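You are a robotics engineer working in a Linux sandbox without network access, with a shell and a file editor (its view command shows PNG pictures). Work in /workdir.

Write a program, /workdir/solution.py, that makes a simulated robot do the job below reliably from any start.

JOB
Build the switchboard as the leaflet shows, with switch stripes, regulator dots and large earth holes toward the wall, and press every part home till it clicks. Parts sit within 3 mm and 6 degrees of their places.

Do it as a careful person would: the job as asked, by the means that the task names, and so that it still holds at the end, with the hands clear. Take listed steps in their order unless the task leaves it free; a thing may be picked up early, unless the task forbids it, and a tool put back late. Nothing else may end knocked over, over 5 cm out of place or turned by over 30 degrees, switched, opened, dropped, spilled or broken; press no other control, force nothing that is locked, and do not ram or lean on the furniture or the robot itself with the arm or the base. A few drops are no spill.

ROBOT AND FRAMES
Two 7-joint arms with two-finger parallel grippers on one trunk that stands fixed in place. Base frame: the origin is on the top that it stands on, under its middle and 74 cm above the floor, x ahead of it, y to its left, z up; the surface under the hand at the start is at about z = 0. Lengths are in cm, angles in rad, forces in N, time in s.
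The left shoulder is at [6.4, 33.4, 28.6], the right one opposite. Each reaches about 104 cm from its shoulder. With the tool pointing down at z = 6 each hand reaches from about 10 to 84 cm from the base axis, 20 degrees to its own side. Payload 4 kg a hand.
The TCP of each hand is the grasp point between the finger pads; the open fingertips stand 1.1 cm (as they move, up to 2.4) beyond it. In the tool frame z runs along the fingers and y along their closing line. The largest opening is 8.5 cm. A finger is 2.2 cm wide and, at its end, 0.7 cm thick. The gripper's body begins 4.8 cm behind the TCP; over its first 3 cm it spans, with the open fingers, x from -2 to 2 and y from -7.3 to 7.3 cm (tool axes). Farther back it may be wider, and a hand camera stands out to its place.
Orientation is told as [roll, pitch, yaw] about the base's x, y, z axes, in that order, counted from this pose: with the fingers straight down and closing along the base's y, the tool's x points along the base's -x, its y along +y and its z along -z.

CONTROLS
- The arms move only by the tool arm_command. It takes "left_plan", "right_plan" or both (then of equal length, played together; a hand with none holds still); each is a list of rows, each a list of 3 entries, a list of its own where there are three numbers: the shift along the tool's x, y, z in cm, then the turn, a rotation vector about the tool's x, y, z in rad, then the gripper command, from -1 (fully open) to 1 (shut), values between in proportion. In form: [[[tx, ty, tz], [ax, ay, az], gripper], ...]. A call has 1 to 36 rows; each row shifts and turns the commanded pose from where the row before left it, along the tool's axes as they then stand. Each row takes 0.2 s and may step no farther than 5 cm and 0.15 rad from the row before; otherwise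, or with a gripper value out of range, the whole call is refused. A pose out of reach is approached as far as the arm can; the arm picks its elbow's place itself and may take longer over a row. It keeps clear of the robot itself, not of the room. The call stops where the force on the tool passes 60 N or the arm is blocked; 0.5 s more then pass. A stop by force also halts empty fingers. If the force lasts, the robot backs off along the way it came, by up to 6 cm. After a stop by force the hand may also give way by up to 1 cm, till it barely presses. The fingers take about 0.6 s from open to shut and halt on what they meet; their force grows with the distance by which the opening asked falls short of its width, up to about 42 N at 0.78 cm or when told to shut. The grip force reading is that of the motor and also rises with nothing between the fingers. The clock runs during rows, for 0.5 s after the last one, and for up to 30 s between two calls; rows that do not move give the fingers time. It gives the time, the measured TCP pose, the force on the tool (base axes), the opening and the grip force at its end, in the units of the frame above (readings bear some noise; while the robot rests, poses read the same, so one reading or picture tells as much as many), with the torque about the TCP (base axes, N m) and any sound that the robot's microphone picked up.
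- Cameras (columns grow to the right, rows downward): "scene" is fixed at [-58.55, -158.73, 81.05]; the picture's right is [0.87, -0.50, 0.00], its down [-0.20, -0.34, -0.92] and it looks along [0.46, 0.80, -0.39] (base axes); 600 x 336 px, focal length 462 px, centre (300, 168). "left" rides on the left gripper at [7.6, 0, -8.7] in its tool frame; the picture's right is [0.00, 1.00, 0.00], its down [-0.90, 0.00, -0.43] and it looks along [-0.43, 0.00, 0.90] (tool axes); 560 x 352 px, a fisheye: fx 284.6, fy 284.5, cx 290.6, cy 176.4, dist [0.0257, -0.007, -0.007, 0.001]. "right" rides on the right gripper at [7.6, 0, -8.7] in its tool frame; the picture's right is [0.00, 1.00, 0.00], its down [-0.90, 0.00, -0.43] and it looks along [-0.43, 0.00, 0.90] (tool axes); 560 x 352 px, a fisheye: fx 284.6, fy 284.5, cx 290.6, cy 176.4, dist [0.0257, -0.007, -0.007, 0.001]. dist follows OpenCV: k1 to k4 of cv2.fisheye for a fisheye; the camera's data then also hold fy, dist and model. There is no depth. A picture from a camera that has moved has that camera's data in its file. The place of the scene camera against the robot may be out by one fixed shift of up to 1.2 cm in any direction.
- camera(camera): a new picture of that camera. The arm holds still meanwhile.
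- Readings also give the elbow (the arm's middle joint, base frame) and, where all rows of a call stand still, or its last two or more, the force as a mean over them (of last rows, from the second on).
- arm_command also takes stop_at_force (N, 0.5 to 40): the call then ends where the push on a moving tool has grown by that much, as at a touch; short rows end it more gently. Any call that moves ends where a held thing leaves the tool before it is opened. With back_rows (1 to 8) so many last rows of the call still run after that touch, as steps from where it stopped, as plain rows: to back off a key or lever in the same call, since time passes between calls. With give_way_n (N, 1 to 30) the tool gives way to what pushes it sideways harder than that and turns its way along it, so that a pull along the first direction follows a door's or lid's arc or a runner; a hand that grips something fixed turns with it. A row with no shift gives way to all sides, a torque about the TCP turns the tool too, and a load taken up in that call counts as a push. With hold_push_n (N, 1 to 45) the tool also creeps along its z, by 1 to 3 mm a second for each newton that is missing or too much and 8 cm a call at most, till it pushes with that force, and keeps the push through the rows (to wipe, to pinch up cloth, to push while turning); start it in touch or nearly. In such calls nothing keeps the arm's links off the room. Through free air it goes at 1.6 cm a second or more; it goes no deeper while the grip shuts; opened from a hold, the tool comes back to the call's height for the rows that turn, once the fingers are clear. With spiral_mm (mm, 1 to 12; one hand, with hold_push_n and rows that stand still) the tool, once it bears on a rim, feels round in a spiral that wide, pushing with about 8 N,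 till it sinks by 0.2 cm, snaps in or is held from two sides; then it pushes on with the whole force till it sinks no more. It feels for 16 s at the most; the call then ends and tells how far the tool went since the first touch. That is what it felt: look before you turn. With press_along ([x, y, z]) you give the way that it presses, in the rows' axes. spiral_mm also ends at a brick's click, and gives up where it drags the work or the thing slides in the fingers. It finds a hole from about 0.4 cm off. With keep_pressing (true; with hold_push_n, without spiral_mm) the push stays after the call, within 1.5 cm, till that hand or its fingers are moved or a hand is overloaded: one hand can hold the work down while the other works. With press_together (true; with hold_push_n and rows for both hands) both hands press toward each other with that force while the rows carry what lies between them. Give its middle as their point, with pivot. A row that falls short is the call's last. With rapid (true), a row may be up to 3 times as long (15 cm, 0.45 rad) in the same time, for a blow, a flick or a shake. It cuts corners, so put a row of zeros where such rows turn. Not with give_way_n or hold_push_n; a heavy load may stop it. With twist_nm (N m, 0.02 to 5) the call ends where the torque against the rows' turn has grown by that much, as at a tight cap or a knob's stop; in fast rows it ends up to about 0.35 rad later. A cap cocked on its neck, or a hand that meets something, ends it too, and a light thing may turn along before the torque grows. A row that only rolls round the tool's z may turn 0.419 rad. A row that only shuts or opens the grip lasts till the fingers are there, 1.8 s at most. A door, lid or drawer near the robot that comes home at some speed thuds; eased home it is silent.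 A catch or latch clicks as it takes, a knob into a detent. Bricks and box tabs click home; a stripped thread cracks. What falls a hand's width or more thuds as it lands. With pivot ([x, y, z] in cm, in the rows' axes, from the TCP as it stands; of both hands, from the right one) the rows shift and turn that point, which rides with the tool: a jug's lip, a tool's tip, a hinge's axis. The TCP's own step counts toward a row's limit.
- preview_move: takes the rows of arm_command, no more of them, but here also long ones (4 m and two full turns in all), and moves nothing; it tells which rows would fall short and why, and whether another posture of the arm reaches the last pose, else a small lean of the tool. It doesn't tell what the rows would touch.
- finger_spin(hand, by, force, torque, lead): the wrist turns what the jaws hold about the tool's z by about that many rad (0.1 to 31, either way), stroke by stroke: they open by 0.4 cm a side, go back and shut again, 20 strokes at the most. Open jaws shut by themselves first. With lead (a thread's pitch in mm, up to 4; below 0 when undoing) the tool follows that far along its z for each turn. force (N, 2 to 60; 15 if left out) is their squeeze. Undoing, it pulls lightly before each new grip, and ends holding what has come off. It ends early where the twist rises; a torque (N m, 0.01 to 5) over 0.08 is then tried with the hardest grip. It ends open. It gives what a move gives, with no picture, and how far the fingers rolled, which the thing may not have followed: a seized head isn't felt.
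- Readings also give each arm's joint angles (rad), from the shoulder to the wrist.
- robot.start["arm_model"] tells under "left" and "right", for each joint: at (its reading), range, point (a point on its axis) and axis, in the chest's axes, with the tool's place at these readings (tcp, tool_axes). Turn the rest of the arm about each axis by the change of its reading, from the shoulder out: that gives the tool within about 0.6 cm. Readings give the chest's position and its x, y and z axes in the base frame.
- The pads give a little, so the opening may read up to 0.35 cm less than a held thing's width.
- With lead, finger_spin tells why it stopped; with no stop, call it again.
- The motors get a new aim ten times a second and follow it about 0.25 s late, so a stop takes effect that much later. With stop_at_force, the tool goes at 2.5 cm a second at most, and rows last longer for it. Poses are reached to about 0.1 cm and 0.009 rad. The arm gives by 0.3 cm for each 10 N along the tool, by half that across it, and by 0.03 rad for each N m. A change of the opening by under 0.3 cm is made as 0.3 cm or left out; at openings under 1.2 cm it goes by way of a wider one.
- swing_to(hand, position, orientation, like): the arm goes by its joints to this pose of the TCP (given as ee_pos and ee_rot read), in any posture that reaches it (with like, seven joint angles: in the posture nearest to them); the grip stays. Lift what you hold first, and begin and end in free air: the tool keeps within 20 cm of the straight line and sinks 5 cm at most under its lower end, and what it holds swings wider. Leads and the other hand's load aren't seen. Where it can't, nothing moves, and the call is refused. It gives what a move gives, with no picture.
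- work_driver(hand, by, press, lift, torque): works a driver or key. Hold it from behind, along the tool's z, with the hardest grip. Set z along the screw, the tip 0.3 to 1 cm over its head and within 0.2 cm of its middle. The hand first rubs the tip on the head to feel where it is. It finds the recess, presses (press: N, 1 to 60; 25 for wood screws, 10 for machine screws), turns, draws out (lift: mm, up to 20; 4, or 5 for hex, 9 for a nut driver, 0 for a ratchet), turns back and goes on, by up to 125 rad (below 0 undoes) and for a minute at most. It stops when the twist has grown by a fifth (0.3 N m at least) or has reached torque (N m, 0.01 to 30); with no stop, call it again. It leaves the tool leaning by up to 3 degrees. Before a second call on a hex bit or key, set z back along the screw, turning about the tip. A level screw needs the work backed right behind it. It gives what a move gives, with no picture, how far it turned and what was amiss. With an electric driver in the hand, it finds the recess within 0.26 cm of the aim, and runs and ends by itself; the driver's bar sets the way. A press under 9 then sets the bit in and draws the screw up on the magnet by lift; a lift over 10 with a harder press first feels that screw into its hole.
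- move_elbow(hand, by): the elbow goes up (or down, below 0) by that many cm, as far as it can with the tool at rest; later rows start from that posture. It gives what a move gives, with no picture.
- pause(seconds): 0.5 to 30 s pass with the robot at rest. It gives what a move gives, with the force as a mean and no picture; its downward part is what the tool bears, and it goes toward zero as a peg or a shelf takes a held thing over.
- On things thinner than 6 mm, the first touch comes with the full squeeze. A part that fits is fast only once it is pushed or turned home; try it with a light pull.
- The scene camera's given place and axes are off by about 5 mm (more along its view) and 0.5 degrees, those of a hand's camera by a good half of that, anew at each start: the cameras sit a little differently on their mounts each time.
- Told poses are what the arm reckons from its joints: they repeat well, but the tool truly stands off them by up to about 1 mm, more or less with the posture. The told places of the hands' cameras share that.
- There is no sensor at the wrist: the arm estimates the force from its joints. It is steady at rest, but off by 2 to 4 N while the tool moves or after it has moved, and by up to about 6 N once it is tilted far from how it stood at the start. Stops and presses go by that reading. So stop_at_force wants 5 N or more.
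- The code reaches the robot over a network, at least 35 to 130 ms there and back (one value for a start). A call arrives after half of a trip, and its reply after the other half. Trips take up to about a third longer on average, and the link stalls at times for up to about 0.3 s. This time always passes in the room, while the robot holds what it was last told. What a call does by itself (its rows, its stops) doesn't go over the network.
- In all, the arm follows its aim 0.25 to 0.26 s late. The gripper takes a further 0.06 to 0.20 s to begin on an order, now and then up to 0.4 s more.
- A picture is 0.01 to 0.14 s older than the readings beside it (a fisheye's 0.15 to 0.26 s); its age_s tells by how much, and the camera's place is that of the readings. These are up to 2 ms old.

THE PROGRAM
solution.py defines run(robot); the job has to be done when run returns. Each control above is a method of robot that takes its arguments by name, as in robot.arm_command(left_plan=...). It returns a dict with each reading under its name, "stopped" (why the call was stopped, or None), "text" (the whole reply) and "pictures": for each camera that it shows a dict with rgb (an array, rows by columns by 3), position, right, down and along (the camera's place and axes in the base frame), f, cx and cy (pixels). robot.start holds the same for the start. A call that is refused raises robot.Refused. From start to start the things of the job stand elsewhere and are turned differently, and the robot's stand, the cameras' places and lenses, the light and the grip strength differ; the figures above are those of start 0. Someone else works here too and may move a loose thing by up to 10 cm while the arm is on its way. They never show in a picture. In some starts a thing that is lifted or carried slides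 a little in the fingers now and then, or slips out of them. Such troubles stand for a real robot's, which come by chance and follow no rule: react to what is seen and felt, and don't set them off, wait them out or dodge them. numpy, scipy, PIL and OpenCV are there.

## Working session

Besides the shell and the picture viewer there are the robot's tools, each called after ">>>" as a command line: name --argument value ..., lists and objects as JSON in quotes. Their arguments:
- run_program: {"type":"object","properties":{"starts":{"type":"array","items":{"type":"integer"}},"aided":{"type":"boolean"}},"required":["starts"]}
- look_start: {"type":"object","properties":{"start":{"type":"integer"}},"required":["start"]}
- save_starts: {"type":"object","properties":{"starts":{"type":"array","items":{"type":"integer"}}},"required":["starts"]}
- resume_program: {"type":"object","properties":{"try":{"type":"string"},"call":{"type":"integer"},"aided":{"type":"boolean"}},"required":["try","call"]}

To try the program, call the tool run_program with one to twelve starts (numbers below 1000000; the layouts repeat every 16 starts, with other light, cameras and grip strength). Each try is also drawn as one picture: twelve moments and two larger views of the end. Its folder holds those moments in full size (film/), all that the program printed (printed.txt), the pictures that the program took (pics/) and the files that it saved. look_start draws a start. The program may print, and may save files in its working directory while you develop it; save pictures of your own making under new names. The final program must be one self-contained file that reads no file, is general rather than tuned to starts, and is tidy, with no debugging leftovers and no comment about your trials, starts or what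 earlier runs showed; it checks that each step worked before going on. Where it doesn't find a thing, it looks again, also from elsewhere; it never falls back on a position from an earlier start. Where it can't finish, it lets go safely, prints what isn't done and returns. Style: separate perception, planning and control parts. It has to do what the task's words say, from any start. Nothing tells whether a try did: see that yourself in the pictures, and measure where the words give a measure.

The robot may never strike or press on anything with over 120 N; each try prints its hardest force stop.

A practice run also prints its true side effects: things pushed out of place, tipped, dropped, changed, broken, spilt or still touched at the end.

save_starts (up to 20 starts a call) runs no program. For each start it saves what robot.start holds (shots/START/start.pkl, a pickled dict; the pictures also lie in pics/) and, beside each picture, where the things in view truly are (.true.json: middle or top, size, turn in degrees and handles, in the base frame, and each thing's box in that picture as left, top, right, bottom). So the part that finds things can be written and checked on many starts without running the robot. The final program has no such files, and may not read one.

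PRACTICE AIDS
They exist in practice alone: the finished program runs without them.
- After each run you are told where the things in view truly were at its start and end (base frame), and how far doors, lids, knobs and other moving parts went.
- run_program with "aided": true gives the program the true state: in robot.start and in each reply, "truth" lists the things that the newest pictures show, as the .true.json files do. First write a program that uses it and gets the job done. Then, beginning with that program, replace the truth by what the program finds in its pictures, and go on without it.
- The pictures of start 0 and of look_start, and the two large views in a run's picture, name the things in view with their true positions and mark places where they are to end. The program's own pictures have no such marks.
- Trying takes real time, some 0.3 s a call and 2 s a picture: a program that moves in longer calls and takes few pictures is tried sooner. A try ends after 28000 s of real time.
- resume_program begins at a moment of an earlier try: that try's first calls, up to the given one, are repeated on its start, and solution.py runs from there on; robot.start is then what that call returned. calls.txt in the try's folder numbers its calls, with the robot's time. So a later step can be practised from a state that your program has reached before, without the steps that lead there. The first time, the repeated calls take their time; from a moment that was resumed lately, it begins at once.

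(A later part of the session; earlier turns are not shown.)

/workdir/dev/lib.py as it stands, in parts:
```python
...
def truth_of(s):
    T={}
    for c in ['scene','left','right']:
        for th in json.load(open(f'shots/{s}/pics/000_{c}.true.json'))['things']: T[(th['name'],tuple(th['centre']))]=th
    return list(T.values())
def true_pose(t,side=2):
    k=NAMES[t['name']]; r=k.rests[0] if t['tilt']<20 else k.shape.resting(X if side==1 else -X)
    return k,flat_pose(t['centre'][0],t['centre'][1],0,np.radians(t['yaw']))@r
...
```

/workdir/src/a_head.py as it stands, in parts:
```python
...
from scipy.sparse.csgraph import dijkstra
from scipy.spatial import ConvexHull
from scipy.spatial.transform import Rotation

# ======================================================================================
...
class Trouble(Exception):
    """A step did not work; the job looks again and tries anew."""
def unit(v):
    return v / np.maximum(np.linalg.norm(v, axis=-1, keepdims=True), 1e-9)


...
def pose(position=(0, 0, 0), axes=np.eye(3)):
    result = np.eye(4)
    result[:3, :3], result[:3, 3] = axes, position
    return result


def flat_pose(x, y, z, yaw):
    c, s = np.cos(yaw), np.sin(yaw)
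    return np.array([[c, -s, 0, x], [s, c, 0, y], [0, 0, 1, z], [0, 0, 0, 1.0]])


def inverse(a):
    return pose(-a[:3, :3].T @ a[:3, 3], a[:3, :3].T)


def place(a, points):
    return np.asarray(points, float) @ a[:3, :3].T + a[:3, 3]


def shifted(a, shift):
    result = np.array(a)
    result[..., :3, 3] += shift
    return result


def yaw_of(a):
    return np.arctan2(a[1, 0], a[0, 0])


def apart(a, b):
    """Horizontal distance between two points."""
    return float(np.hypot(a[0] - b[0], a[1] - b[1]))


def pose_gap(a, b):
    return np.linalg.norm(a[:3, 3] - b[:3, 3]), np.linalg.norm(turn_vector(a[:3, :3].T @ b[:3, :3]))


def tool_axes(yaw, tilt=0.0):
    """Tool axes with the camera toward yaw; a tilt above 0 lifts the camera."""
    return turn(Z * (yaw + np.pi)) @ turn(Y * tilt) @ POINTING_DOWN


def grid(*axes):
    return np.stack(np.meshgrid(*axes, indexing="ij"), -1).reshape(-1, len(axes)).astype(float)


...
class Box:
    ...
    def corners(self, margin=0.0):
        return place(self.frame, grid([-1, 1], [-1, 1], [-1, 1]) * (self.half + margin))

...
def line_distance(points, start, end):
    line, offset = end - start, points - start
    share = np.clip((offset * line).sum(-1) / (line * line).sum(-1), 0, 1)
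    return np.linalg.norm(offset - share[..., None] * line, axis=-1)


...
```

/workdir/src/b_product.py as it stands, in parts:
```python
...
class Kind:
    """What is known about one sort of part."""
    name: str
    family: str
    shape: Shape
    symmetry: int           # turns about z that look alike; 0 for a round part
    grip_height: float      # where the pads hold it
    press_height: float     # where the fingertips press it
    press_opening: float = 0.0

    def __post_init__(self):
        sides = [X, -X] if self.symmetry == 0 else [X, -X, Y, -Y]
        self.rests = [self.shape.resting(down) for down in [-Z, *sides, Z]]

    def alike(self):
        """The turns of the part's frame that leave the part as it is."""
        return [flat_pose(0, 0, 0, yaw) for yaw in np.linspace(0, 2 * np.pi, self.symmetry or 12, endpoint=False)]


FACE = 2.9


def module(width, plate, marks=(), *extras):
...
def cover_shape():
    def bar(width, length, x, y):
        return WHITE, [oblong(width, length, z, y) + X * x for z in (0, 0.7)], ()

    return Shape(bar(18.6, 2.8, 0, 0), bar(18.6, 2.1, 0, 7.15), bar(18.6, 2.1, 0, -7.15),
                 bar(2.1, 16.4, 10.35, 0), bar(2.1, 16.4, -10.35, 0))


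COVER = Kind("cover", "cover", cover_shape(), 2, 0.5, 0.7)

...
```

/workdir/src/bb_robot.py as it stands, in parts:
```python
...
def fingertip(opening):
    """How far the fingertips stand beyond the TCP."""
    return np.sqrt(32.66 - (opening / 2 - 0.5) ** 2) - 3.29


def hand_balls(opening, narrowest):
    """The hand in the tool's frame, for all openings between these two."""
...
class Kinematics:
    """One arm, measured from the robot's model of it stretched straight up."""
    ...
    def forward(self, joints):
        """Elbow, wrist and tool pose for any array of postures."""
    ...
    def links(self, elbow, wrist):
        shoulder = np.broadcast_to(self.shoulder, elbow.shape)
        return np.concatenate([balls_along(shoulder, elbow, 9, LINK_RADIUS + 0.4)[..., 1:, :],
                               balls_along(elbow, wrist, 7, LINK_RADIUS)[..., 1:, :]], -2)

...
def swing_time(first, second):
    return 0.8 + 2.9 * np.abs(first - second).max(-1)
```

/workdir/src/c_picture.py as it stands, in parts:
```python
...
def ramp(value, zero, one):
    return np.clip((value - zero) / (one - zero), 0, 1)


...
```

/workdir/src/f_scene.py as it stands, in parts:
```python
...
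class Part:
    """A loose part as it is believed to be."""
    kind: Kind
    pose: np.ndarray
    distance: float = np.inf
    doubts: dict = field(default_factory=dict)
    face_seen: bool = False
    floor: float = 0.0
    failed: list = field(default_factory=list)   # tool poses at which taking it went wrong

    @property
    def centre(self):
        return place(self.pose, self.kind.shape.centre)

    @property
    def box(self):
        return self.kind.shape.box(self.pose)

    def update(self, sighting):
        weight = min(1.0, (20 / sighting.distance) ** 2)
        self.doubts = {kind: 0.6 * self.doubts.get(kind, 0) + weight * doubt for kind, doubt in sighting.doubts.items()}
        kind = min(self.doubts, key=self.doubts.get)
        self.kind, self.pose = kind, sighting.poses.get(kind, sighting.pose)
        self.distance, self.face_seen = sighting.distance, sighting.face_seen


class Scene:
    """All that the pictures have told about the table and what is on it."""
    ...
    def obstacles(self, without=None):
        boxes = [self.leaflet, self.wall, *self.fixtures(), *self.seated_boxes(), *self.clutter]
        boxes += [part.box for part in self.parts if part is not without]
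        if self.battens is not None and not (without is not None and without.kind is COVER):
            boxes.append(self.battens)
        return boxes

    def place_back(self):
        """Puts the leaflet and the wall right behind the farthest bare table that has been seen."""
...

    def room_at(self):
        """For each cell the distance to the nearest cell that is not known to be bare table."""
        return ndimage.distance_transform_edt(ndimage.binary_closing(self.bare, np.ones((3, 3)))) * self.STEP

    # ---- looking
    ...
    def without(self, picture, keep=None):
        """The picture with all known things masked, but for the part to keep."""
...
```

View /workdir/v/a.png

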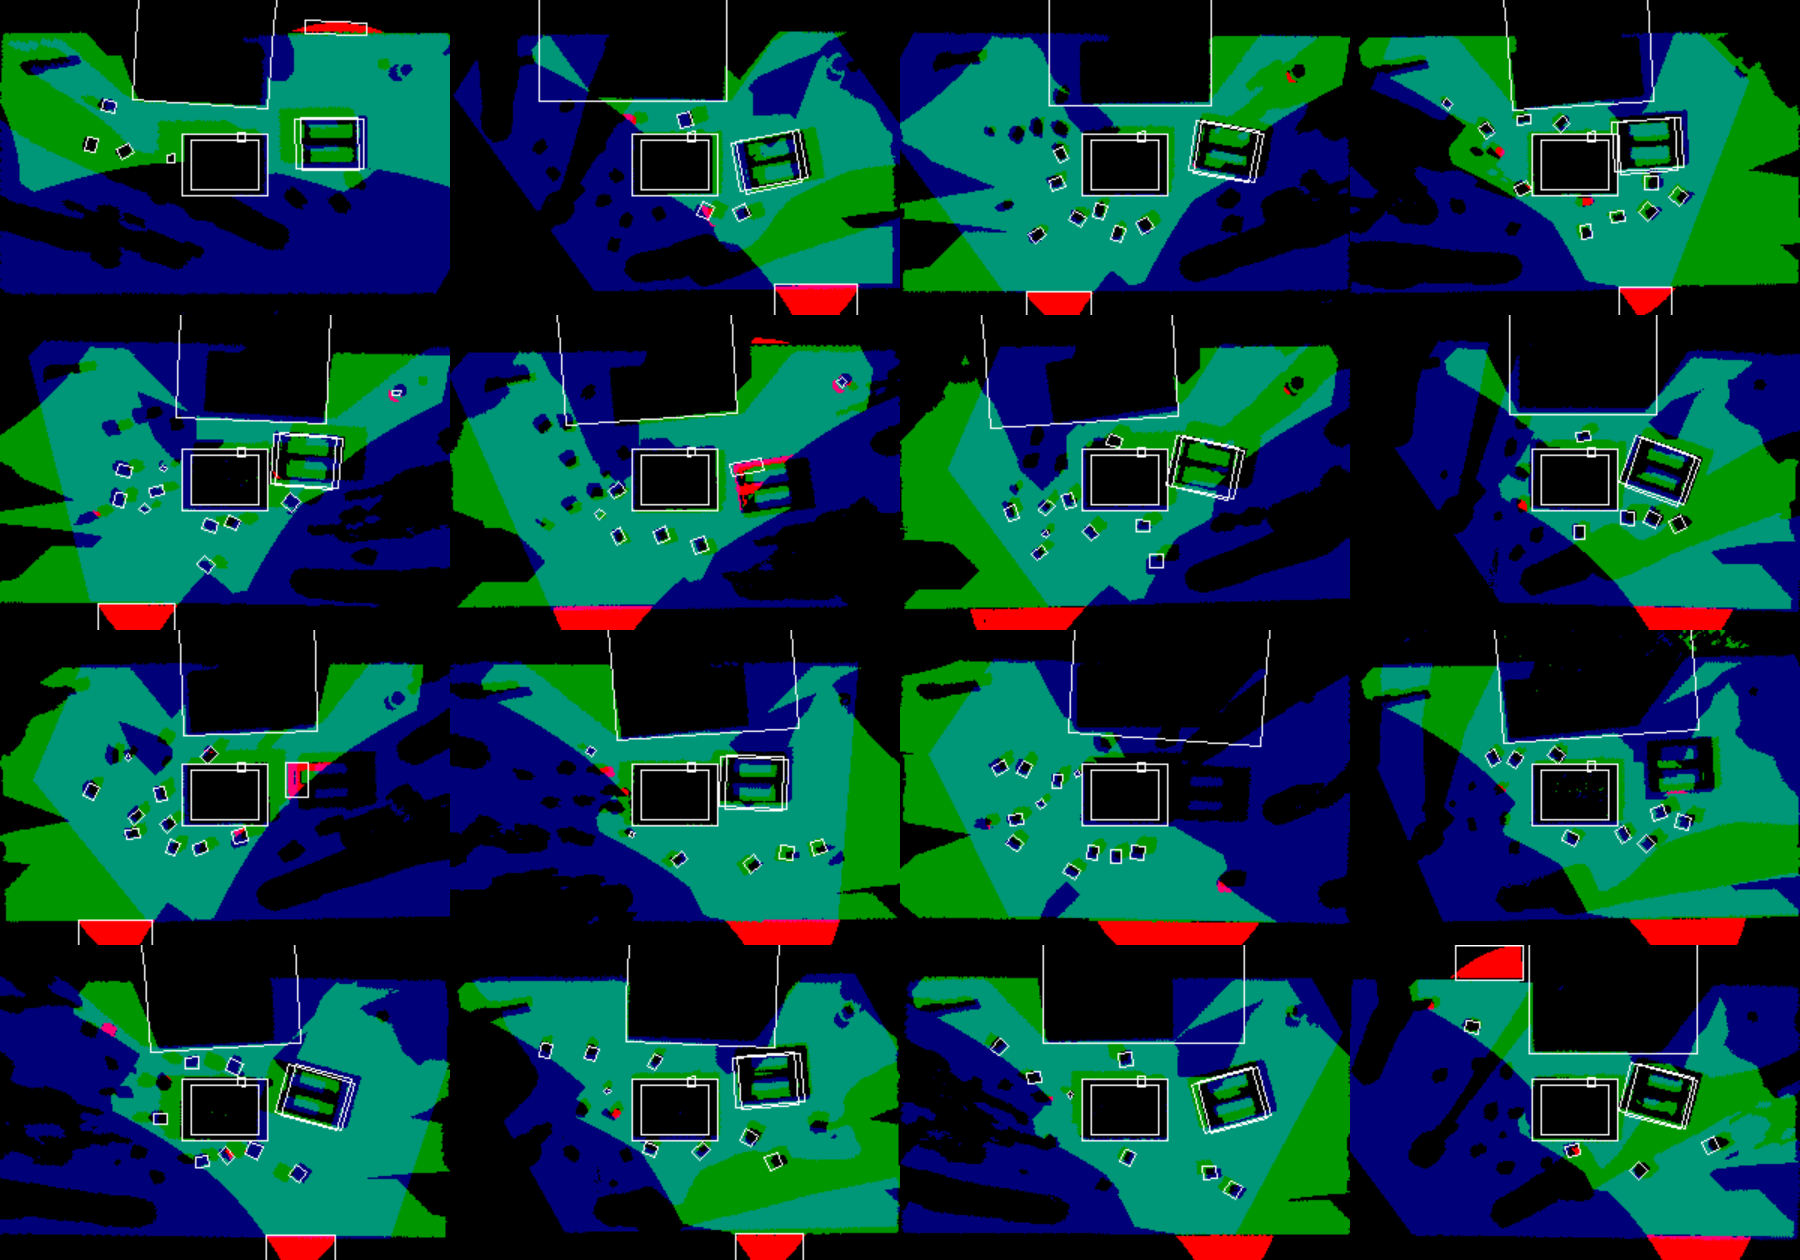

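View /workdir/start0/pics/000_scene.png

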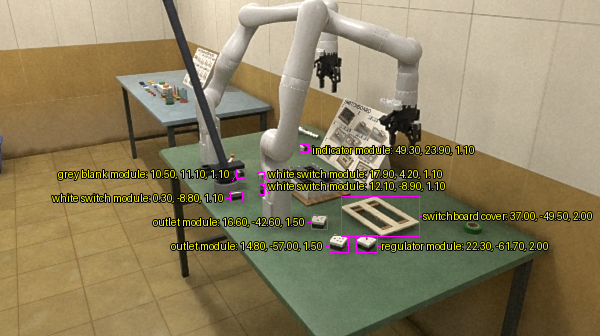

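View /workdir/start0/pics/000_left.png

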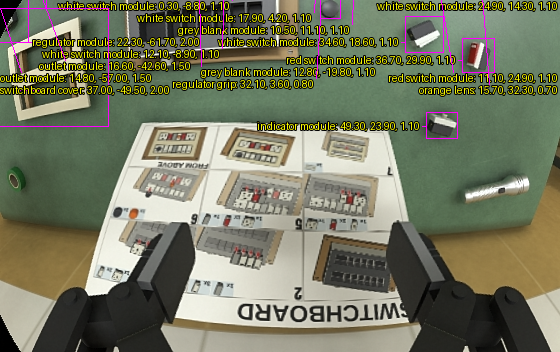

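```bash
cd /workdir; cat > src/g_space.py <<'EOF'


# ======================================================================================
# Planning: room to move
# ======================================================================================

HOVER = 7.0
AMPLE = 4.0
TUCKED = np.array([0, -0.25, 0, 1.35, 0, 1.9, 0])


def carried(tools, balls):
    """Balls that ride with the tool, for each tool pose."""
    centres = balls[:, :3] @ np.swapaxes(tools[..., :3, :3], -1, -2) + tools[..., None, :3, 3]
    return np.concatenate([centres, np.broadcast_to(balls[:, 3:], centres.shape[:-1] + (1,))], -1)


def lowest(balls):
    return (balls[..., 2] - balls[..., 3]).min(-1)


@dataclass
class Station:
    """A tool pose that an arm can come down to, with the posture from which it does so."""
    side: str
    tool: np.ndarray
    joints: np.ndarray
    cost: float
    index: int


class Space:
    """The room that one arm has among boxes and balls."""

    def __init__(self, side, kinematics, boxes, balls):
        self.side, self.kinematics, self.balls = side, kinematics, balls
        self.boxes = [(box, box.corners().min(0), box.corners().max(0)) for box in boxes]

    def gap(self, balls, own_column=False):
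        """For each set of balls its distance from the things in the room, up to AMPLE."""
        centres, radii = balls[..., :3].reshape(-1, 3), balls[..., 3].reshape(-1)
        gaps = np.full(len(radii), AMPLE)
        bottoms, reach = centres[:, 2] - radii, AMPLE + radii.max(initial=0)
        low, high = centres.min(0, initial=np.inf) - reach, centres.max(0, initial=-np.inf) + reach
        for box, box_low, box_high in self.boxes:
            if (box_low < high).all() and (box_high > low).all():
                near = np.flatnonzero(bottoms < box_high[2] + AMPLE)
                gaps[near] = np.minimum(gaps[near], box.distance(centres[near]) - radii[near])
        others = np.concatenate([self.balls, self.kinematics.column]) if own_column else self.balls
        others = others[((others[:, :3] + others[:, 3:] > low) & (others[:, :3] - others[:, 3:] < high)).all(1)]
        if len(others):
            gaps = np.minimum(gaps, (cdist(centres, others[:, :3]) - others[:, 3]).min(1) - radii - 0.7)
        return gaps.reshape(balls.shape[:-1]).min(-1)

    def arm_gap(self, joints, hand):
        """The gap around the links, and between the upper arm and the hand."""
        elbow, wrist, tool = self.kinematics.forward(joints)
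        balls = carried(tool, hand)
        own = line_distance(balls[..., :3], self.kinematics.shoulder, elbow[..., None, :]) - balls[..., 3]
        return np.minimum(self.gap(self.kinematics.links(elbow, wrist)), own.min(-1) - LINK_RADIUS) - 1

    def clearance(self, joints, hand):
        balls = carried(self.kinematics.forward(joints)[2], hand)
        return np.minimum.reduce([self.gap(balls, True), lowest(balls), self.arm_gap(joints, hand)])

    def stations(self, tools, hand, start, extra=0.0, rise=HOVER):
        """The tool poses that can be reached straight down from rise cm above, cheapest first."""
        joints, cost = self.kinematics.postures(tools)
        above, cost_above = self.kinematics.postures(shifted(tools, rise * Z))
        cost = np.where(np.abs(above - joints).max(-1) < 0.7, np.maximum(cost, cost_above), np.inf)
        cost = 3 * cost + swing_time(start, above) + np.reshape(extra, (-1, 1))
        rows = np.flatnonzero(np.isfinite(cost).any(1) & (lowest(carried(tools, hand)) > 0.15))
        way = np.stack([shifted(tools[rows], height * Z) for height in {0, rise / 4, rise / 2, rise}])
        gaps = self.gap(carried(way, hand), True).min(0)
        rows, gaps = rows[gaps > 0.15], gaps[gaps > 0.15]
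        choices = np.argsort(cost[rows], 1)[:, :4]
        pairs = rows[:, None], choices
        arm_gaps = self.arm_gap(np.stack([joints[pairs], above[pairs]]), hand).min(0)
        cost = cost[pairs] + np.where(arm_gaps > 0.15, 12 * ramp(arm_gaps, 2.5, 0), np.inf)
        cost += (30 * ramp(gaps, 1.0, 0) + 6 * ramp(gaps, 3, 0))[:, None]
        found = [Station(self.side, tools[row], above[row, choice[costs.argmin()]], costs.min(), row)
                 for row, choice, costs in zip(rows, choices, cost) if np.isfinite(costs.min())]
        return sorted(found, key=lambda station: station.cost)

    def nearest_postures(self, tools, like):
        joints, cost = self.kinematics.postures(tools)
        distance = np.abs(joints - like[:, None]).sum(-1) + 0.2 * cost
        return joints[np.arange(len(tools)), distance.argmin(1)][np.isfinite(distance.min(1))]

    def detours(self, start, goal):
        """Postures that may lead round what lies between two others."""
        share = np.linspace(0, 1, 5)[:, None]
        between = start + share * (goal - start)
        tools = self.kinematics.forward(between)[2]
        tools[:, :3, 3] = tools[0, :3, 3] + share * (tools[-1, :3, 3] - tools[0, :3, 3])
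        inward = unit((self.kinematics.shoulder - tools[:, :3, 3]) * [1, 1, 0])
        raised = [self.nearest_postures(shifted(tools, up * Z + back * inward), between)
                  for up, back in ((0, 0), (6, 0), (14, 0), (26, 0), (6, 12), (8, -12), (24, 14))]
        tucked = np.where([0, 1, 1, 1, 0, 0, 0], TUCKED * self.kinematics.signs, between)
        postures = np.concatenate([*raised, tucked])
        postures = np.concatenate([postures, postures + np.random.normal(0, 0.25, postures.shape)])
        return np.clip(postures, self.kinematics.limits[0] + 0.1, self.kinematics.limits[1] - 0.1)

    def swing_cost(self, first, second, hand, surcharge):
        """The cost of going straight by the joints; infinite where the arm would come too near to something."""
        count = int(np.abs(second - first) @ [70, 70, 40, 50, 25, 30, 10] / 3) + 3
        joints = np.linspace(first, second, count)
        points = self.kinematics.forward(joints)[2][:, :3, 3]
        way = np.r_[0, np.cumsum(np.linalg.norm(np.diff(points, axis=0), axis=1))]
        clearance = self.clearance(joints, hand)
        wanted = np.minimum(clearance[0] + 0.08 * way, clearance[-1] + 0.08 * (way[-1] - way)) - 0.3
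        if (clearance < np.minimum(wanted, 2.5)).any():
            return np.inf
        return swing_time(first, second) + float(surcharge(points)[1:] @ np.diff(way))

    def route(self, start, goal, hand, surcharge):
        """Postures to swing through; surcharge(points) tells how unwelcome each place of the tool is."""
        if self.swing_cost(start, goal, hand, surcharge) < swing_time(start, goal) + 2:
            return self.short_swings(start, goal)
        for _ in range(3):
            nodes = self.detours(start, goal)
            nodes = np.concatenate([[start, goal], nodes[self.clearance(nodes, hand) > 2.6]])
            costs, checked = swing_time(nodes[:, None], nodes[None]), set()
            for _ in range(250):
                total, before = dijkstra(costs, indices=0, return_predecessors=True)
                if not np.isfinite(total[1]):
                    break
                path = [1]
                while path[0] != 0:
                    path.insert(0, before[path[0]])
                steps = list(zip(path, path[1:]))
                if checked.issuperset(steps):
                    return [joints for a, b in steps for joints in self.short_swings(nodes[a], nodes[b])]
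                for a, b in set(steps) - checked:
                    costs[a, b] = costs[b, a] = self.swing_cost(nodes[a], nodes[b], hand, surcharge)
                    checked |= {(a, b), (b, a)}
        raise Trouble("there is no clear way for the arm")

    def short_swings(self, first, second):
        """Divides a swing until the tool keeps near the straight line in each piece."""
        points = self.kinematics.forward(np.linspace(first, second, 21))[2][:, :3, 3]
        straying = line_distance(points, points[0], points[-1] + 1e-6).max()
        if straying < 14 and points[:, 2].min() > min(points[0, 2], points[-1, 2]) - 3:
            return [second]
        middle = (first + second) / 2
        return self.short_swings(first, middle) + self.short_swings(middle, second)
EOF
cat > src/h_plan.py <<'EOF'


# ======================================================================================
# Planning: grasps, moves and views
# ======================================================================================

SPARE_OPENING = 1.3
BITE = 0.75
SEATING_TILTS = np.radians([0, 10, -10, 20, -20])
TURNING_TILTS = np.radians([0, 15, -15, 28, -28, 35, -35, -42, 45, 52, 58])
CHANGE_OF_ARM = 14.0


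@dataclass
class Grasp:
    hold: np.ndarray    # the part's pose in the tool's frame
    width: float
    for_seating: bool
    cost: float = 0.0

    def hand(self):
        return hand_balls(self.width + SPARE_OPENING, self.width)


@dataclass
class Goal:
    """Where a held part goes next: to its seat, or else to the table."""
    station: Station
    target: np.ndarray
    seating: bool
    cost: float


@dataclass
class Move:
    part: Part
    grasp: Grasp
    pick: Station
    goal: Goal

    @property
    def cost(self):
        return self.pick.cost + self.goal.cost


def grasps_of(part, for_seating):
    """Ways to take a part as it lies, each as (grasp, tool pose)."""
    kind, result = part.kind, []
    if for_seating and part.pose[2, 2] < 0.97:
        return result
    axes = [1] if for_seating or kind is COVER else [1, 2] if kind.symmetry == 0 else [1, 0, 2]
    tilts = SEATING_TILTS if for_seating or kind is COVER else TURNING_TILTS
    frames = [part.pose @ alike for alike in kind.alike()]
    for at, axis in itertools.product(frames if for_seating or kind.symmetry == 0 else frames[:1], axes):
        if abs(at[2, axis]) > 0.2:
            continue
        width = kind.grip_width(axis)
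        point = place(at, kind.shape.centre if axis == 2 else kind.grip_point)
        across = np.arctan2(at[1, axis], at[0, axis]) + np.pi / 2
        for yaw, tilt in itertools.product([across, across + np.pi], tilts):
            corner = 1.1 * abs(np.sin(tilt))
            depth = (BITE - corner) / np.cos(tilt) if for_seating or kind is COVER else 1.1
            tool = pose(point, tool_axes(yaw, tilt)) @ pose((depth - fingertip(width)) * Z)
            tool = shifted(tool, Z * max(0, part.floor + 0.25 - (point[2] - depth * np.cos(tilt) - corner)))
            cost = 120 * abs(tilt) if for_seating else 6 * abs(tilt) + 15 * (axis == 2)
            cost += 40 * sum(gap < 1.5 and angle < 0.2 for gap, angle in (pose_gap(tool, bad) for bad in part.failed))
            result.append((Grasp(inverse(tool) @ at, width, for_seating, cost), tool))
    return result


def load_balls(kind, hold):
    """Points all over a held part, in the tool's frame."""
    low, high = kind.shape.low, kind.shape.high
    points = grid(*[np.linspace(a, b, 2 + int((b - a) / 4)) for a, b in zip(low, high)])
    return np.column_stack([place(hold, points), np.zeros(len(points))])


class Planner:
    """Chooses what the arms do; it moves nothing."""

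    def __init__(self, scene, arms):
        self.scene, self.arms = scene, arms
        self.active = None
        self.parked = {side: self.parking(side) for side in SIDES}

    def space(self, side, without=None, as_now=False):
        """The room for one arm, with the other arm parked, or as it stands now."""
        other = next(arm for arm in self.arms.values() if arm.side != side)
        joints = other.joints if as_now else self.parked[other.side]
        balls = np.concatenate([POLE, other.kinematics.balls(joints, other.opening)])
        return Space(side, self.arms[side].kinematics, self.scene.obstacles(without), balls)

    def parking(self, side):
        """A posture high over the arm's own base, turned away from the other arm."""
        kinematics = self.arms[side].kinematics
        postures = (TUCKED + np.outer(np.linspace(-2.6, 2.6, 27), np.eye(7)[0])) * kinematics.signs
        space = Space(side, kinematics, self.scene.obstacles(), POLE)
        clearance = space.clearance(postures, hand_balls(WIDEST, 0) + [0, 0, 0, 5])
        outward = np.sign(kinematics.shoulder[1]) * kinematics.forward(postures)[2][:, :3, 3] @ Y
        return postures[np.argmax(10 * clearance + outward - 3 * np.abs(postures[:, 0]))]

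    def route(self, side, goal, hand, loaded=False):
        def surcharge(points):
            return loaded * (0.5 * ~self.scene.over_table(points) + 0.006 * np.maximum(points[:, 2] - 16, 0))

        return self.space(side, as_now=True).route(self.arms[side].joints, goal, hand, surcharge)

    # ---- moving parts

    def next_move(self, part, seat):
        """The first move of the best way to bring the part to the seat, or None."""
        starts = {side: arm.joints for side, arm in self.arms.items()}
        moves = []
        for stops in range(3):
            moves += filter(None, [self.best_move(part, seat, stops, starts, self.active)])
            if moves and min(move.cost for move in moves) < 75 + 60 * stops:
                break
        return min(moves, key=lambda move: move.cost, default=None)

    def picks(self, part, for_seating, starts, active):
        """Each (grasp, station) from which an arm can take the part, cheapest first."""
        grasps, found = grasps_of(part, for_seating), []
        for side, width in itertools.product(starts, {grasp.width for grasp, _ in grasps}):
            group, tools = zip(*[entry for entry in grasps if entry[0].width == width])
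            extra = np.array([grasp.cost for grasp in group]) + CHANGE_OF_ARM * (side != active)
            stations = self.space(side, part).stations(np.array(tools), group[0].hand(), starts[side], extra)
            found += [(group[station.index], station) for station in stations]
        return sorted(found, key=lambda entry: entry[1].cost)

    def best_move(self, part, seat, stops, starts, active):
        """The best first move if the part is put down this many times on its way."""
        moves = []
        for grasp, pick in self.picks(part, stops == 0, starts, active):
            if len(moves) >= 4 - stops - (stops > 1) or any(pick.cost > move.cost for move in moves):
                break
            goal = self.best_goal(part, grasp, seat, stops, {**starts, pick.side: pick.joints}, pick.side)
            moves += [Move(part, grasp, pick, goal)] if goal else []
        return min(moves, key=lambda move: move.cost, default=None)

    def best_goal(self, part, grasp, seat, stops, starts, side):
        if stops == 0:
            return self.goal_at(side, part, grasp, seat.pose(self.scene.board), True, starts[side])
        goals = []
        for goal in self.table_goals(side, part, grasp, starts[side], upright=stops == 1)[:24 // stops ** 2]:
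            there = replace(part, pose=goal.target, floor=0.0, failed=[])
            after = self.best_move(there, seat, stops - 1, {**starts, side: goal.station.joints}, side, part)
            goals += [replace(goal, cost=goal.cost + after.cost)] if after else []
            if len(goals) >= 7 - 3 * stops:
                break
        return min(goals, key=lambda goal: goal.cost, default=None)

    def goal_at(self, side, part, grasp, target, seating, start):
        """The goal that brings the held part to this pose, or None."""
        lift = SEAT_CLEARANCE if seating else 0
        tool = shifted(target @ inverse(grasp.hold), lift * Z)
        stations = self.space(side, part).stations(tool[None], grasp.hand(), start, rise=HOVER - lift)
        return Goal(stations[0], target, seating, stations[0].cost) if stations else None

    def table_goals(self, side, part, grasp, start, upright):
        """Places on the table where the held part can be stood, cheapest first."""
        kind, goals = part.kind, []
        for rest in kind.rests[:1] if upright or kind is COVER else kind.rests[:-1]:
            tool = rest @ inverse(grasp.hold)
            if abs(tool[2, 1]) > 0.15 or not -0.76 < np.arctan2(tool[2, 0], -tool[2, 2]) < 1.07:
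                continue
            spots, costs = self.free_spots(part, self.arms[side].kinematics.shoulder)
            yaws = np.linspace(0, 2 * np.pi, 12, endpoint=False)
            targets = np.array([flat_pose(*spot, yaw) @ rest for spot in spots for yaw in yaws]).reshape(-1, 4, 4)
            extra = np.repeat(costs, len(yaws)) + (200 if kind is COVER else 20)
            stations = self.space(side, part).stations(targets @ inverse(grasp.hold), grasp.hand(), start, extra)
            goals += [Goal(station, targets[station.index], False, station.cost) for station in stations]
        goals.sort(key=lambda goal: goal.cost)
        rank = [sum(apart(goal.target[:3, 3], other.target[:3, 3]) < 3 for other in goals[:index])
                for index, goal in enumerate(goals[:150])]
        return [goal for goal, count in zip(goals, rank) if count < 2]

    def free_spots(self, part, shoulder):
        """Some well spread points of bare table, and what each costs."""
        points, room = self.scene.room(part)
        room = room - np.linalg.norm(part.kind.shape.high[:2])
        reach = np.linalg.norm((points - shoulder)[:, :2], axis=1)
        cost = 10 * ramp(room, 6, 1.5) + 0.08 * np.linalg.norm((points - part.centre)[:, :2], axis=1)
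        cost += 0.1 * np.linalg.norm((points - self.scene.board[:3, 3])[:, :2], axis=1) + 10 * ramp(abs(reach - 48), 14, 30)
        cost[(room < 1.5) | (reach > 88) | (reach < 16)] = np.inf
        spots, costs = [], []
        while len(spots) < 18 and np.isfinite(cost.min(initial=np.inf)):
            spots.append(points[cost.argmin()])
            costs.append(cost.min())
            cost[np.linalg.norm(points - spots[-1], axis=1) < 7] = np.inf
        return spots, costs
EOF
python - <<'EOF'
import re
p='/workdir/src/h_plan.py'; s=open(p).read()
s=s.replace("""            there = replace(part, pose=goal.target, floor=0.0, failed=[])
            after = self.best_move(there, seat, stops - 1, {**starts, side: goal.station.joints}, side, part)
""","""            there = replace(part, pose=goal.target, floor=0.0, failed=[])
            after = self.best_move(there, seat, stops - 1, {**starts, side: goal.station.joints}, side)
""")
s=s.replace("BITE = 0.75\n","BITE = 0.75\nSEAT_CLEARANCE = 3.0\n")
open(p,'w').write(s)
p='/workdir/src/a_head.py'; s=open(p).read()
s=s.replace("from scipy.spatial import ConvexHull\n","from scipy.spatial import ConvexHull\nfrom scipy.spatial.distance import cdist\n")
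open(p,'w').write(s)
p='/workdir/src/b_product.py'; s=open(p).read()
s=s.replace("""    press_opening: float = 0.0

    def __post_init__(self):
""","""    press_opening: float = 0.0
    grip_offset: float = 0.0

    def __post_init__(self):
        self.grip_point = np.array([self.grip_offset, 0, self.grip_height])
""")
s=s.replace("""    def alike(self):""","""    def grip_width(self, axis):
        return COVER_BAR if self.family == "cover" else float(self.shape.high[axis] - self.shape.low[axis])

    def alike(self):""")
s=s.replace("FACE = 2.9\n","FACE = 2.9\nCOVER_BAR = 2.8\n")
s=s.replace("bar(18.6, 2.8, 0, 0)","bar(18.6, COVER_BAR, 0, 0)")
s=s.replace('cover_shape(), 2, 0.5, 0.7)','cover_shape(), 2, 1.1, 0.7, grip_offset=1.15)')
open(p,'w').write(s)
p='/workdir/src/f_scene.py'; s=open(p).read()
s=s.replace("""    failed: list = field(default_factory=list)   # tool poses at which taking it went wrong
""","""    failed: list = field(default_factory=list)   # tool poses at which taking it went wrong
    identity: object = field(default_factory=object)
""")
s=s.replace("""        boxes += [part.box for part in self.parts if part is not without]
        if self.battens is not None and not (without is not None and without.kind is COVER):
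            boxes.append(self.battens)
        return boxes
""","""        boxes += [part.box for part in self.parts if without is None or part.identity is not without.identity]
        return boxes + ([] if self.battens is None else [self.battens])
""")
s=s.replace('''    def room_at(self):
        """For each cell the distance to the nearest cell that is not known to be bare table."""
        return ndimage.distance_transform_edt(ndimage.binary_closing(self.bare, np.ones((3, 3)))) * self.STEP
''','''    def room(self, without):
        """Points of the table, and the distance from each to anything that is not known to be bare table."""
        bare = ndimage.binary_closing(self.bare, np.ones((3, 3)))
        points = self.cells[::4, ::4].reshape(-1, 3)
        room = ndimage.distance_transform_edt(np.pad(bare, 1))[1:-1:4, 1:-1:4].ravel() * self.STEP
        inland = np.all([self.over_table(points + shift) for shift in grid([-5, 5], [-5, 5], [0])], 0)
        return points, inland * np.min([room, *[box.distance(points + Z) for box in self.obstacles(without)]], 0)

    def over_table(self, points):
        u, v, _ = place(inverse(self.ground), points).T
        return (np.abs(u) < 68) & (np.abs(v) < 37) & (self.leaflet.distance(points * [1, 1, 0] + Z) > 0)
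''')
open(p,'w').write(s)
EOF
python -c "
import json
print(json.load(open('shots/10/pics/000_scene.true.json')).keys())
for t in json.load(open('shots/10/pics/000_scene.true.json'))['things'][:20]: print(t)
"; for s in 0 1 2 3 4 5 6 7 8 9 10 11 12 13 14 15; do python - <<EOF
exec(open('/workdir/dev/lib.py').read()); print($s,len(truth_of($s)),end='; ')
EOF
done
```

```text
dict_keys(['time_s', 'things'])
{'name': 'white switch module', 'centre': [48.2, -26.3, 1.1], 'size': [2.2, 4.5, 3.4], 'yaw': -45.0, 'tilt': 86, 'foot_top_z': [-0.1, 2.3], 'box': [296, 176, 315, 193]}
{'name': 'white switch module', 'centre': [26.3, -55.1, 1.1], 'size': [2.2, 4.5, 3.4], 'yaw': 28.0, 'tilt': 86, 'foot_top_z': [-0.1, 2.3], 'box': [177, 148, 195, 164]}
{'name': 'white switch module', 'centre': [52.5, -32.2, 1.1], 'size': [2.2, 4.5, 3.4], 'yaw': 125.0, 'tilt': 86, 'foot_top_z': [-0.1, 2.3], 'box': [279, 191, 299, 209]}
{'name': 'grey blank module', 'centre': [71.3, -63.0, 1.1], 'size': [2.2, 4.5, 2.9], 'yaw': -128.0, 'tilt': 86, 'foot_top_z': [-0.1, 2.3], 'box': [155, 280, 181, 307]}
{'name': 'white switch module', 'centre': [68.8, -52.3, 1.1], 'size': [2.2, 4.5, 3.4], 'yaw': -172.0, 'tilt': 86, 'foot_top_z': [-0.1, 2.3], 'box': [207, 259, 231, 281]}
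{'name': 'white switch module', 'centre': [63.1, -57.6, 1.1], 'size': [2.2, 4.5, 3.4], 'yaw': -129.0, 'tilt': 86, 'foot_top_z': [-0.1, 2.3], 'box': [178, 245, 201, 268]}
{'name': 'regulator module', 'centre': [42.0, -22.4, 2.0], 'size': [4.5, 4.5, 3.9], 'yaw': -51.0, 'tilt': 0, 'foot_top_z': [0.0, 3.9], 'box': [301, 156, 324, 177]}
{'name': 'outlet module', 'centre': [12.9, -43.0, 1.5], 'size': [4.5, 4.5, 2.9], 'yaw': -54.0, 'tilt': 0, 'foot_top_z': [0.0, 2.9], 'box': [210, 115, 231, 132]}
{'name': 'red switch module', 'centre': [49.5, -67.8, 1.1], 'size': [2.2, 4.5, 3.4], 'yaw': 109.0, 'tilt': 86, 'foot_top_z': [-0.1, 2.3], 'box': [130, 212, 151, 233]}
{'name': 'indicator module', 'centre': [61.6, -32.7, 1.1], 'size': [2.2, 4.5, 3.6], 'yaw': -168.0, 'tilt': 86, 'foot_top_z': [-0.1, 2.3], 'box': [287, 216, 308, 235]}
{'name': 'grey blank module', 'centre': [44.5, -57.4, 1.1], 'size': [2.2, 4.5, 2.9], 'yaw': -49.0, 'tilt': 86, 'foot_top_z': [-0.1, 2.3], 'box': [173, 190, 195, 208]}
{'name': 'red switch module', 'centre': [55.0, -73.7, 1.1], 'size': [2.2, 4.5, 3.4], 'yaw': 78.0, 'tilt': 86, 'foot_top_z': [-0.1, 2.3], 'box': [104, 234, 124, 256]}
{'name': 'outlet module', 'centre': [28.9, 5.1, 1.5], 'size': [4.5, 4.5, 2.9], 'yaw': 136.0, 'tilt': 0, 'foot_top_z': [0.0, 2.9], 'box': [373, 117, 392, 134]}
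{'name': 'regulator grip', 'centre': [53.7, -55.7, 0.8], 'size': [2.7, 2.7, 1.6], 'yaw': -36.0, 'tilt': 0, 'foot_top_z': [0.0, 1.6], 'box': [188, 218, 201, 231]}
{'name': 'orange lens', 'centre': [37.9, -54.5, 0.7], 'size': [1.7, 1.7, 1.4], 'yaw': 22.0, 'tilt': 0, 'foot_top_z': [0.0, 1.4], 'box': [189, 178, 196, 186]}
{'name': 'switchboard cover', 'centre': [15.2, -20.1, 2.0], 'size': [22.8, 16.4, 0.7], 'yaw': 133.0, 'tilt': 0, 'foot_top_z': [1.6, 2.3], 'box': [253, 93, 331, 140]}
0 16; 1 16; 2 16; 3 16; 4 16; 5 16; 6 16; 7 16; 8 16; 9 16; 10 16; 11 16; 12 16; 13 16; 14 16; 15 16; 
```

```bash
cd /workdir; cat > dev/t6.py <<'EOF'
exec(open('/workdir/dev/lib.py').read())
from types import SimpleNamespace as NS
LEAF={0:(-30,19),1:(-28,21),2:(-16,20),3:(-20,20),4:(-12,20),5:(-24,20),6:(-27,20),7:(-20,21),8:(-14,20),9:(-19,19),10:(-18,19),11:(-23,18.5),12:(-24,20),13:(-15,21),14:(-27,21),15:(-15,19)}
boards=pickle.load(open('dev/boards2.pkl','rb'))
def world(s):
    d=pickle.load(open(f'shots/{s}/start.pkl','rb'))
    arms={c:NS(side=c,kinematics=Kinematics(d['arm_model'][c],np.array(d['chest position'])),joints=np.array(d[c+'_joint angles']),opening=8.5) for c in SIDES}
    S=Scene(boards[s]); a,f=LEAF[s]
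    S.bare[:]=(np.abs(S.u)<74)[:,None]&(S.v>-42)&(S.v<42); S.bare[np.ix_((S.u>a)&(S.u<a+45),S.v>f)]=False; S.place_back()
    for t in truth_of(s):
        if 'cover' in t['name']:
            P=flat_pose(*t['centre'][:2],1.6,np.radians(t['yaw'])); S.parts.append(Part(COVER,P)); S.battens=Box.between(flat_pose(*P[:2,3],0,yaw_of(P)),(-9.5,-8.8,0),(9.5,8.8,BATTEN))
        else: S.parts.append(Part(*true_pose(t)))
        S.bare[S.parts[-1].box.distance(S.cells+Z)<.5]=False
    S.clutter=[Box.between(S.ground,(-68,28,0),(-48,36,5)),Box.between(S.ground,(53,26,0),(61,34,5))]
    return S,arms
def go(pl,side,q,hand,loaded=False):
    t=time.time(); r=pl.route(side,q,hand,loaded); arm=pl.arms[side]; T=0
    for x in r: T+=swing_time(arm.joints,x); arm.joints=x
    stat['route']+=time.time()-t; stat['swing']+=T; stat['n']+=len(r); return len(r)
def tilt_of(T): return round(np.degrees(np.arctan2(T[2,0],-T[2,2])))
if __name__=='__main__':
  for s in map(int,sys.argv[1:]):
    S,arms=world(s); pl=Planner(S,arms); stat=dict(plan=0,route=0,swing=0,n=0); log=[]
    try:
      go(pl,'right',pl.parked['right'],hand_balls(8.5,8.5)); pl.active='left'
      for seat in LEAFLET:
        for k in range(5):
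            t=time.time(); c=[p for p in S.parts if p.kind is seat.kind]; c.sort(key=lambda p:(p.pose[2,2]<.9,apart(p.centre,S.board[:3,3])))
            m=None
            for p in c:
                m=pl.next_move(p,seat)
                if m: break
            stat['plan']+=time.time()-t
            if not m: log.append(f'!!{seat.kind.name}@{p.centre.round()}'); S.parts.remove(p); break
            side=m.pick.side
            if side!=pl.active: go(pl,pl.active,pl.parked[pl.active],hand_balls(8.5,0)); pl.active=side
            n=go(pl,side,m.pick.joints,m.grasp.hand()); S.parts.remove(p)
            n2=go(pl,side,m.goal.station.joints,np.r_[m.grasp.hand(),load_balls(p.kind,m.grasp.hold)],True)
            log.append(f"{side[0]}{p.kind.name[:3]}{tilt_of(m.pick.tool)}>{'S' if m.goal.seating else 'T'}{tilt_of(m.goal.station.tool)}({m.cost:.0f})")
            if m.goal.seating: S.seated.append(seat); break
            p.pose=m.goal.target; S.parts.append(p)
    except Trouble as e: log.append('TROUBLE '+str(e))
    print(s,{k:round(float(v)) for k,v in stat.items()},' '.join(log),flush=True)
EOF
timeout 550 python dev/t6.py 0
```

```text
0 {'plan': 4, 'route': 1, 'swing': 129, 'n': 38} lwhi28>T28(98) lwhi-28>T58(88) lwhi0>S0(15) lwhi45>T-41(64) lwhi0>S0(13) lwhi-15>T-15(105) rwhi-28>T58(72) rwhi0>S0(13) rbla-35>T-35(129) rbla28>T28(101) TROUBLE there is no clear way for the arm
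```

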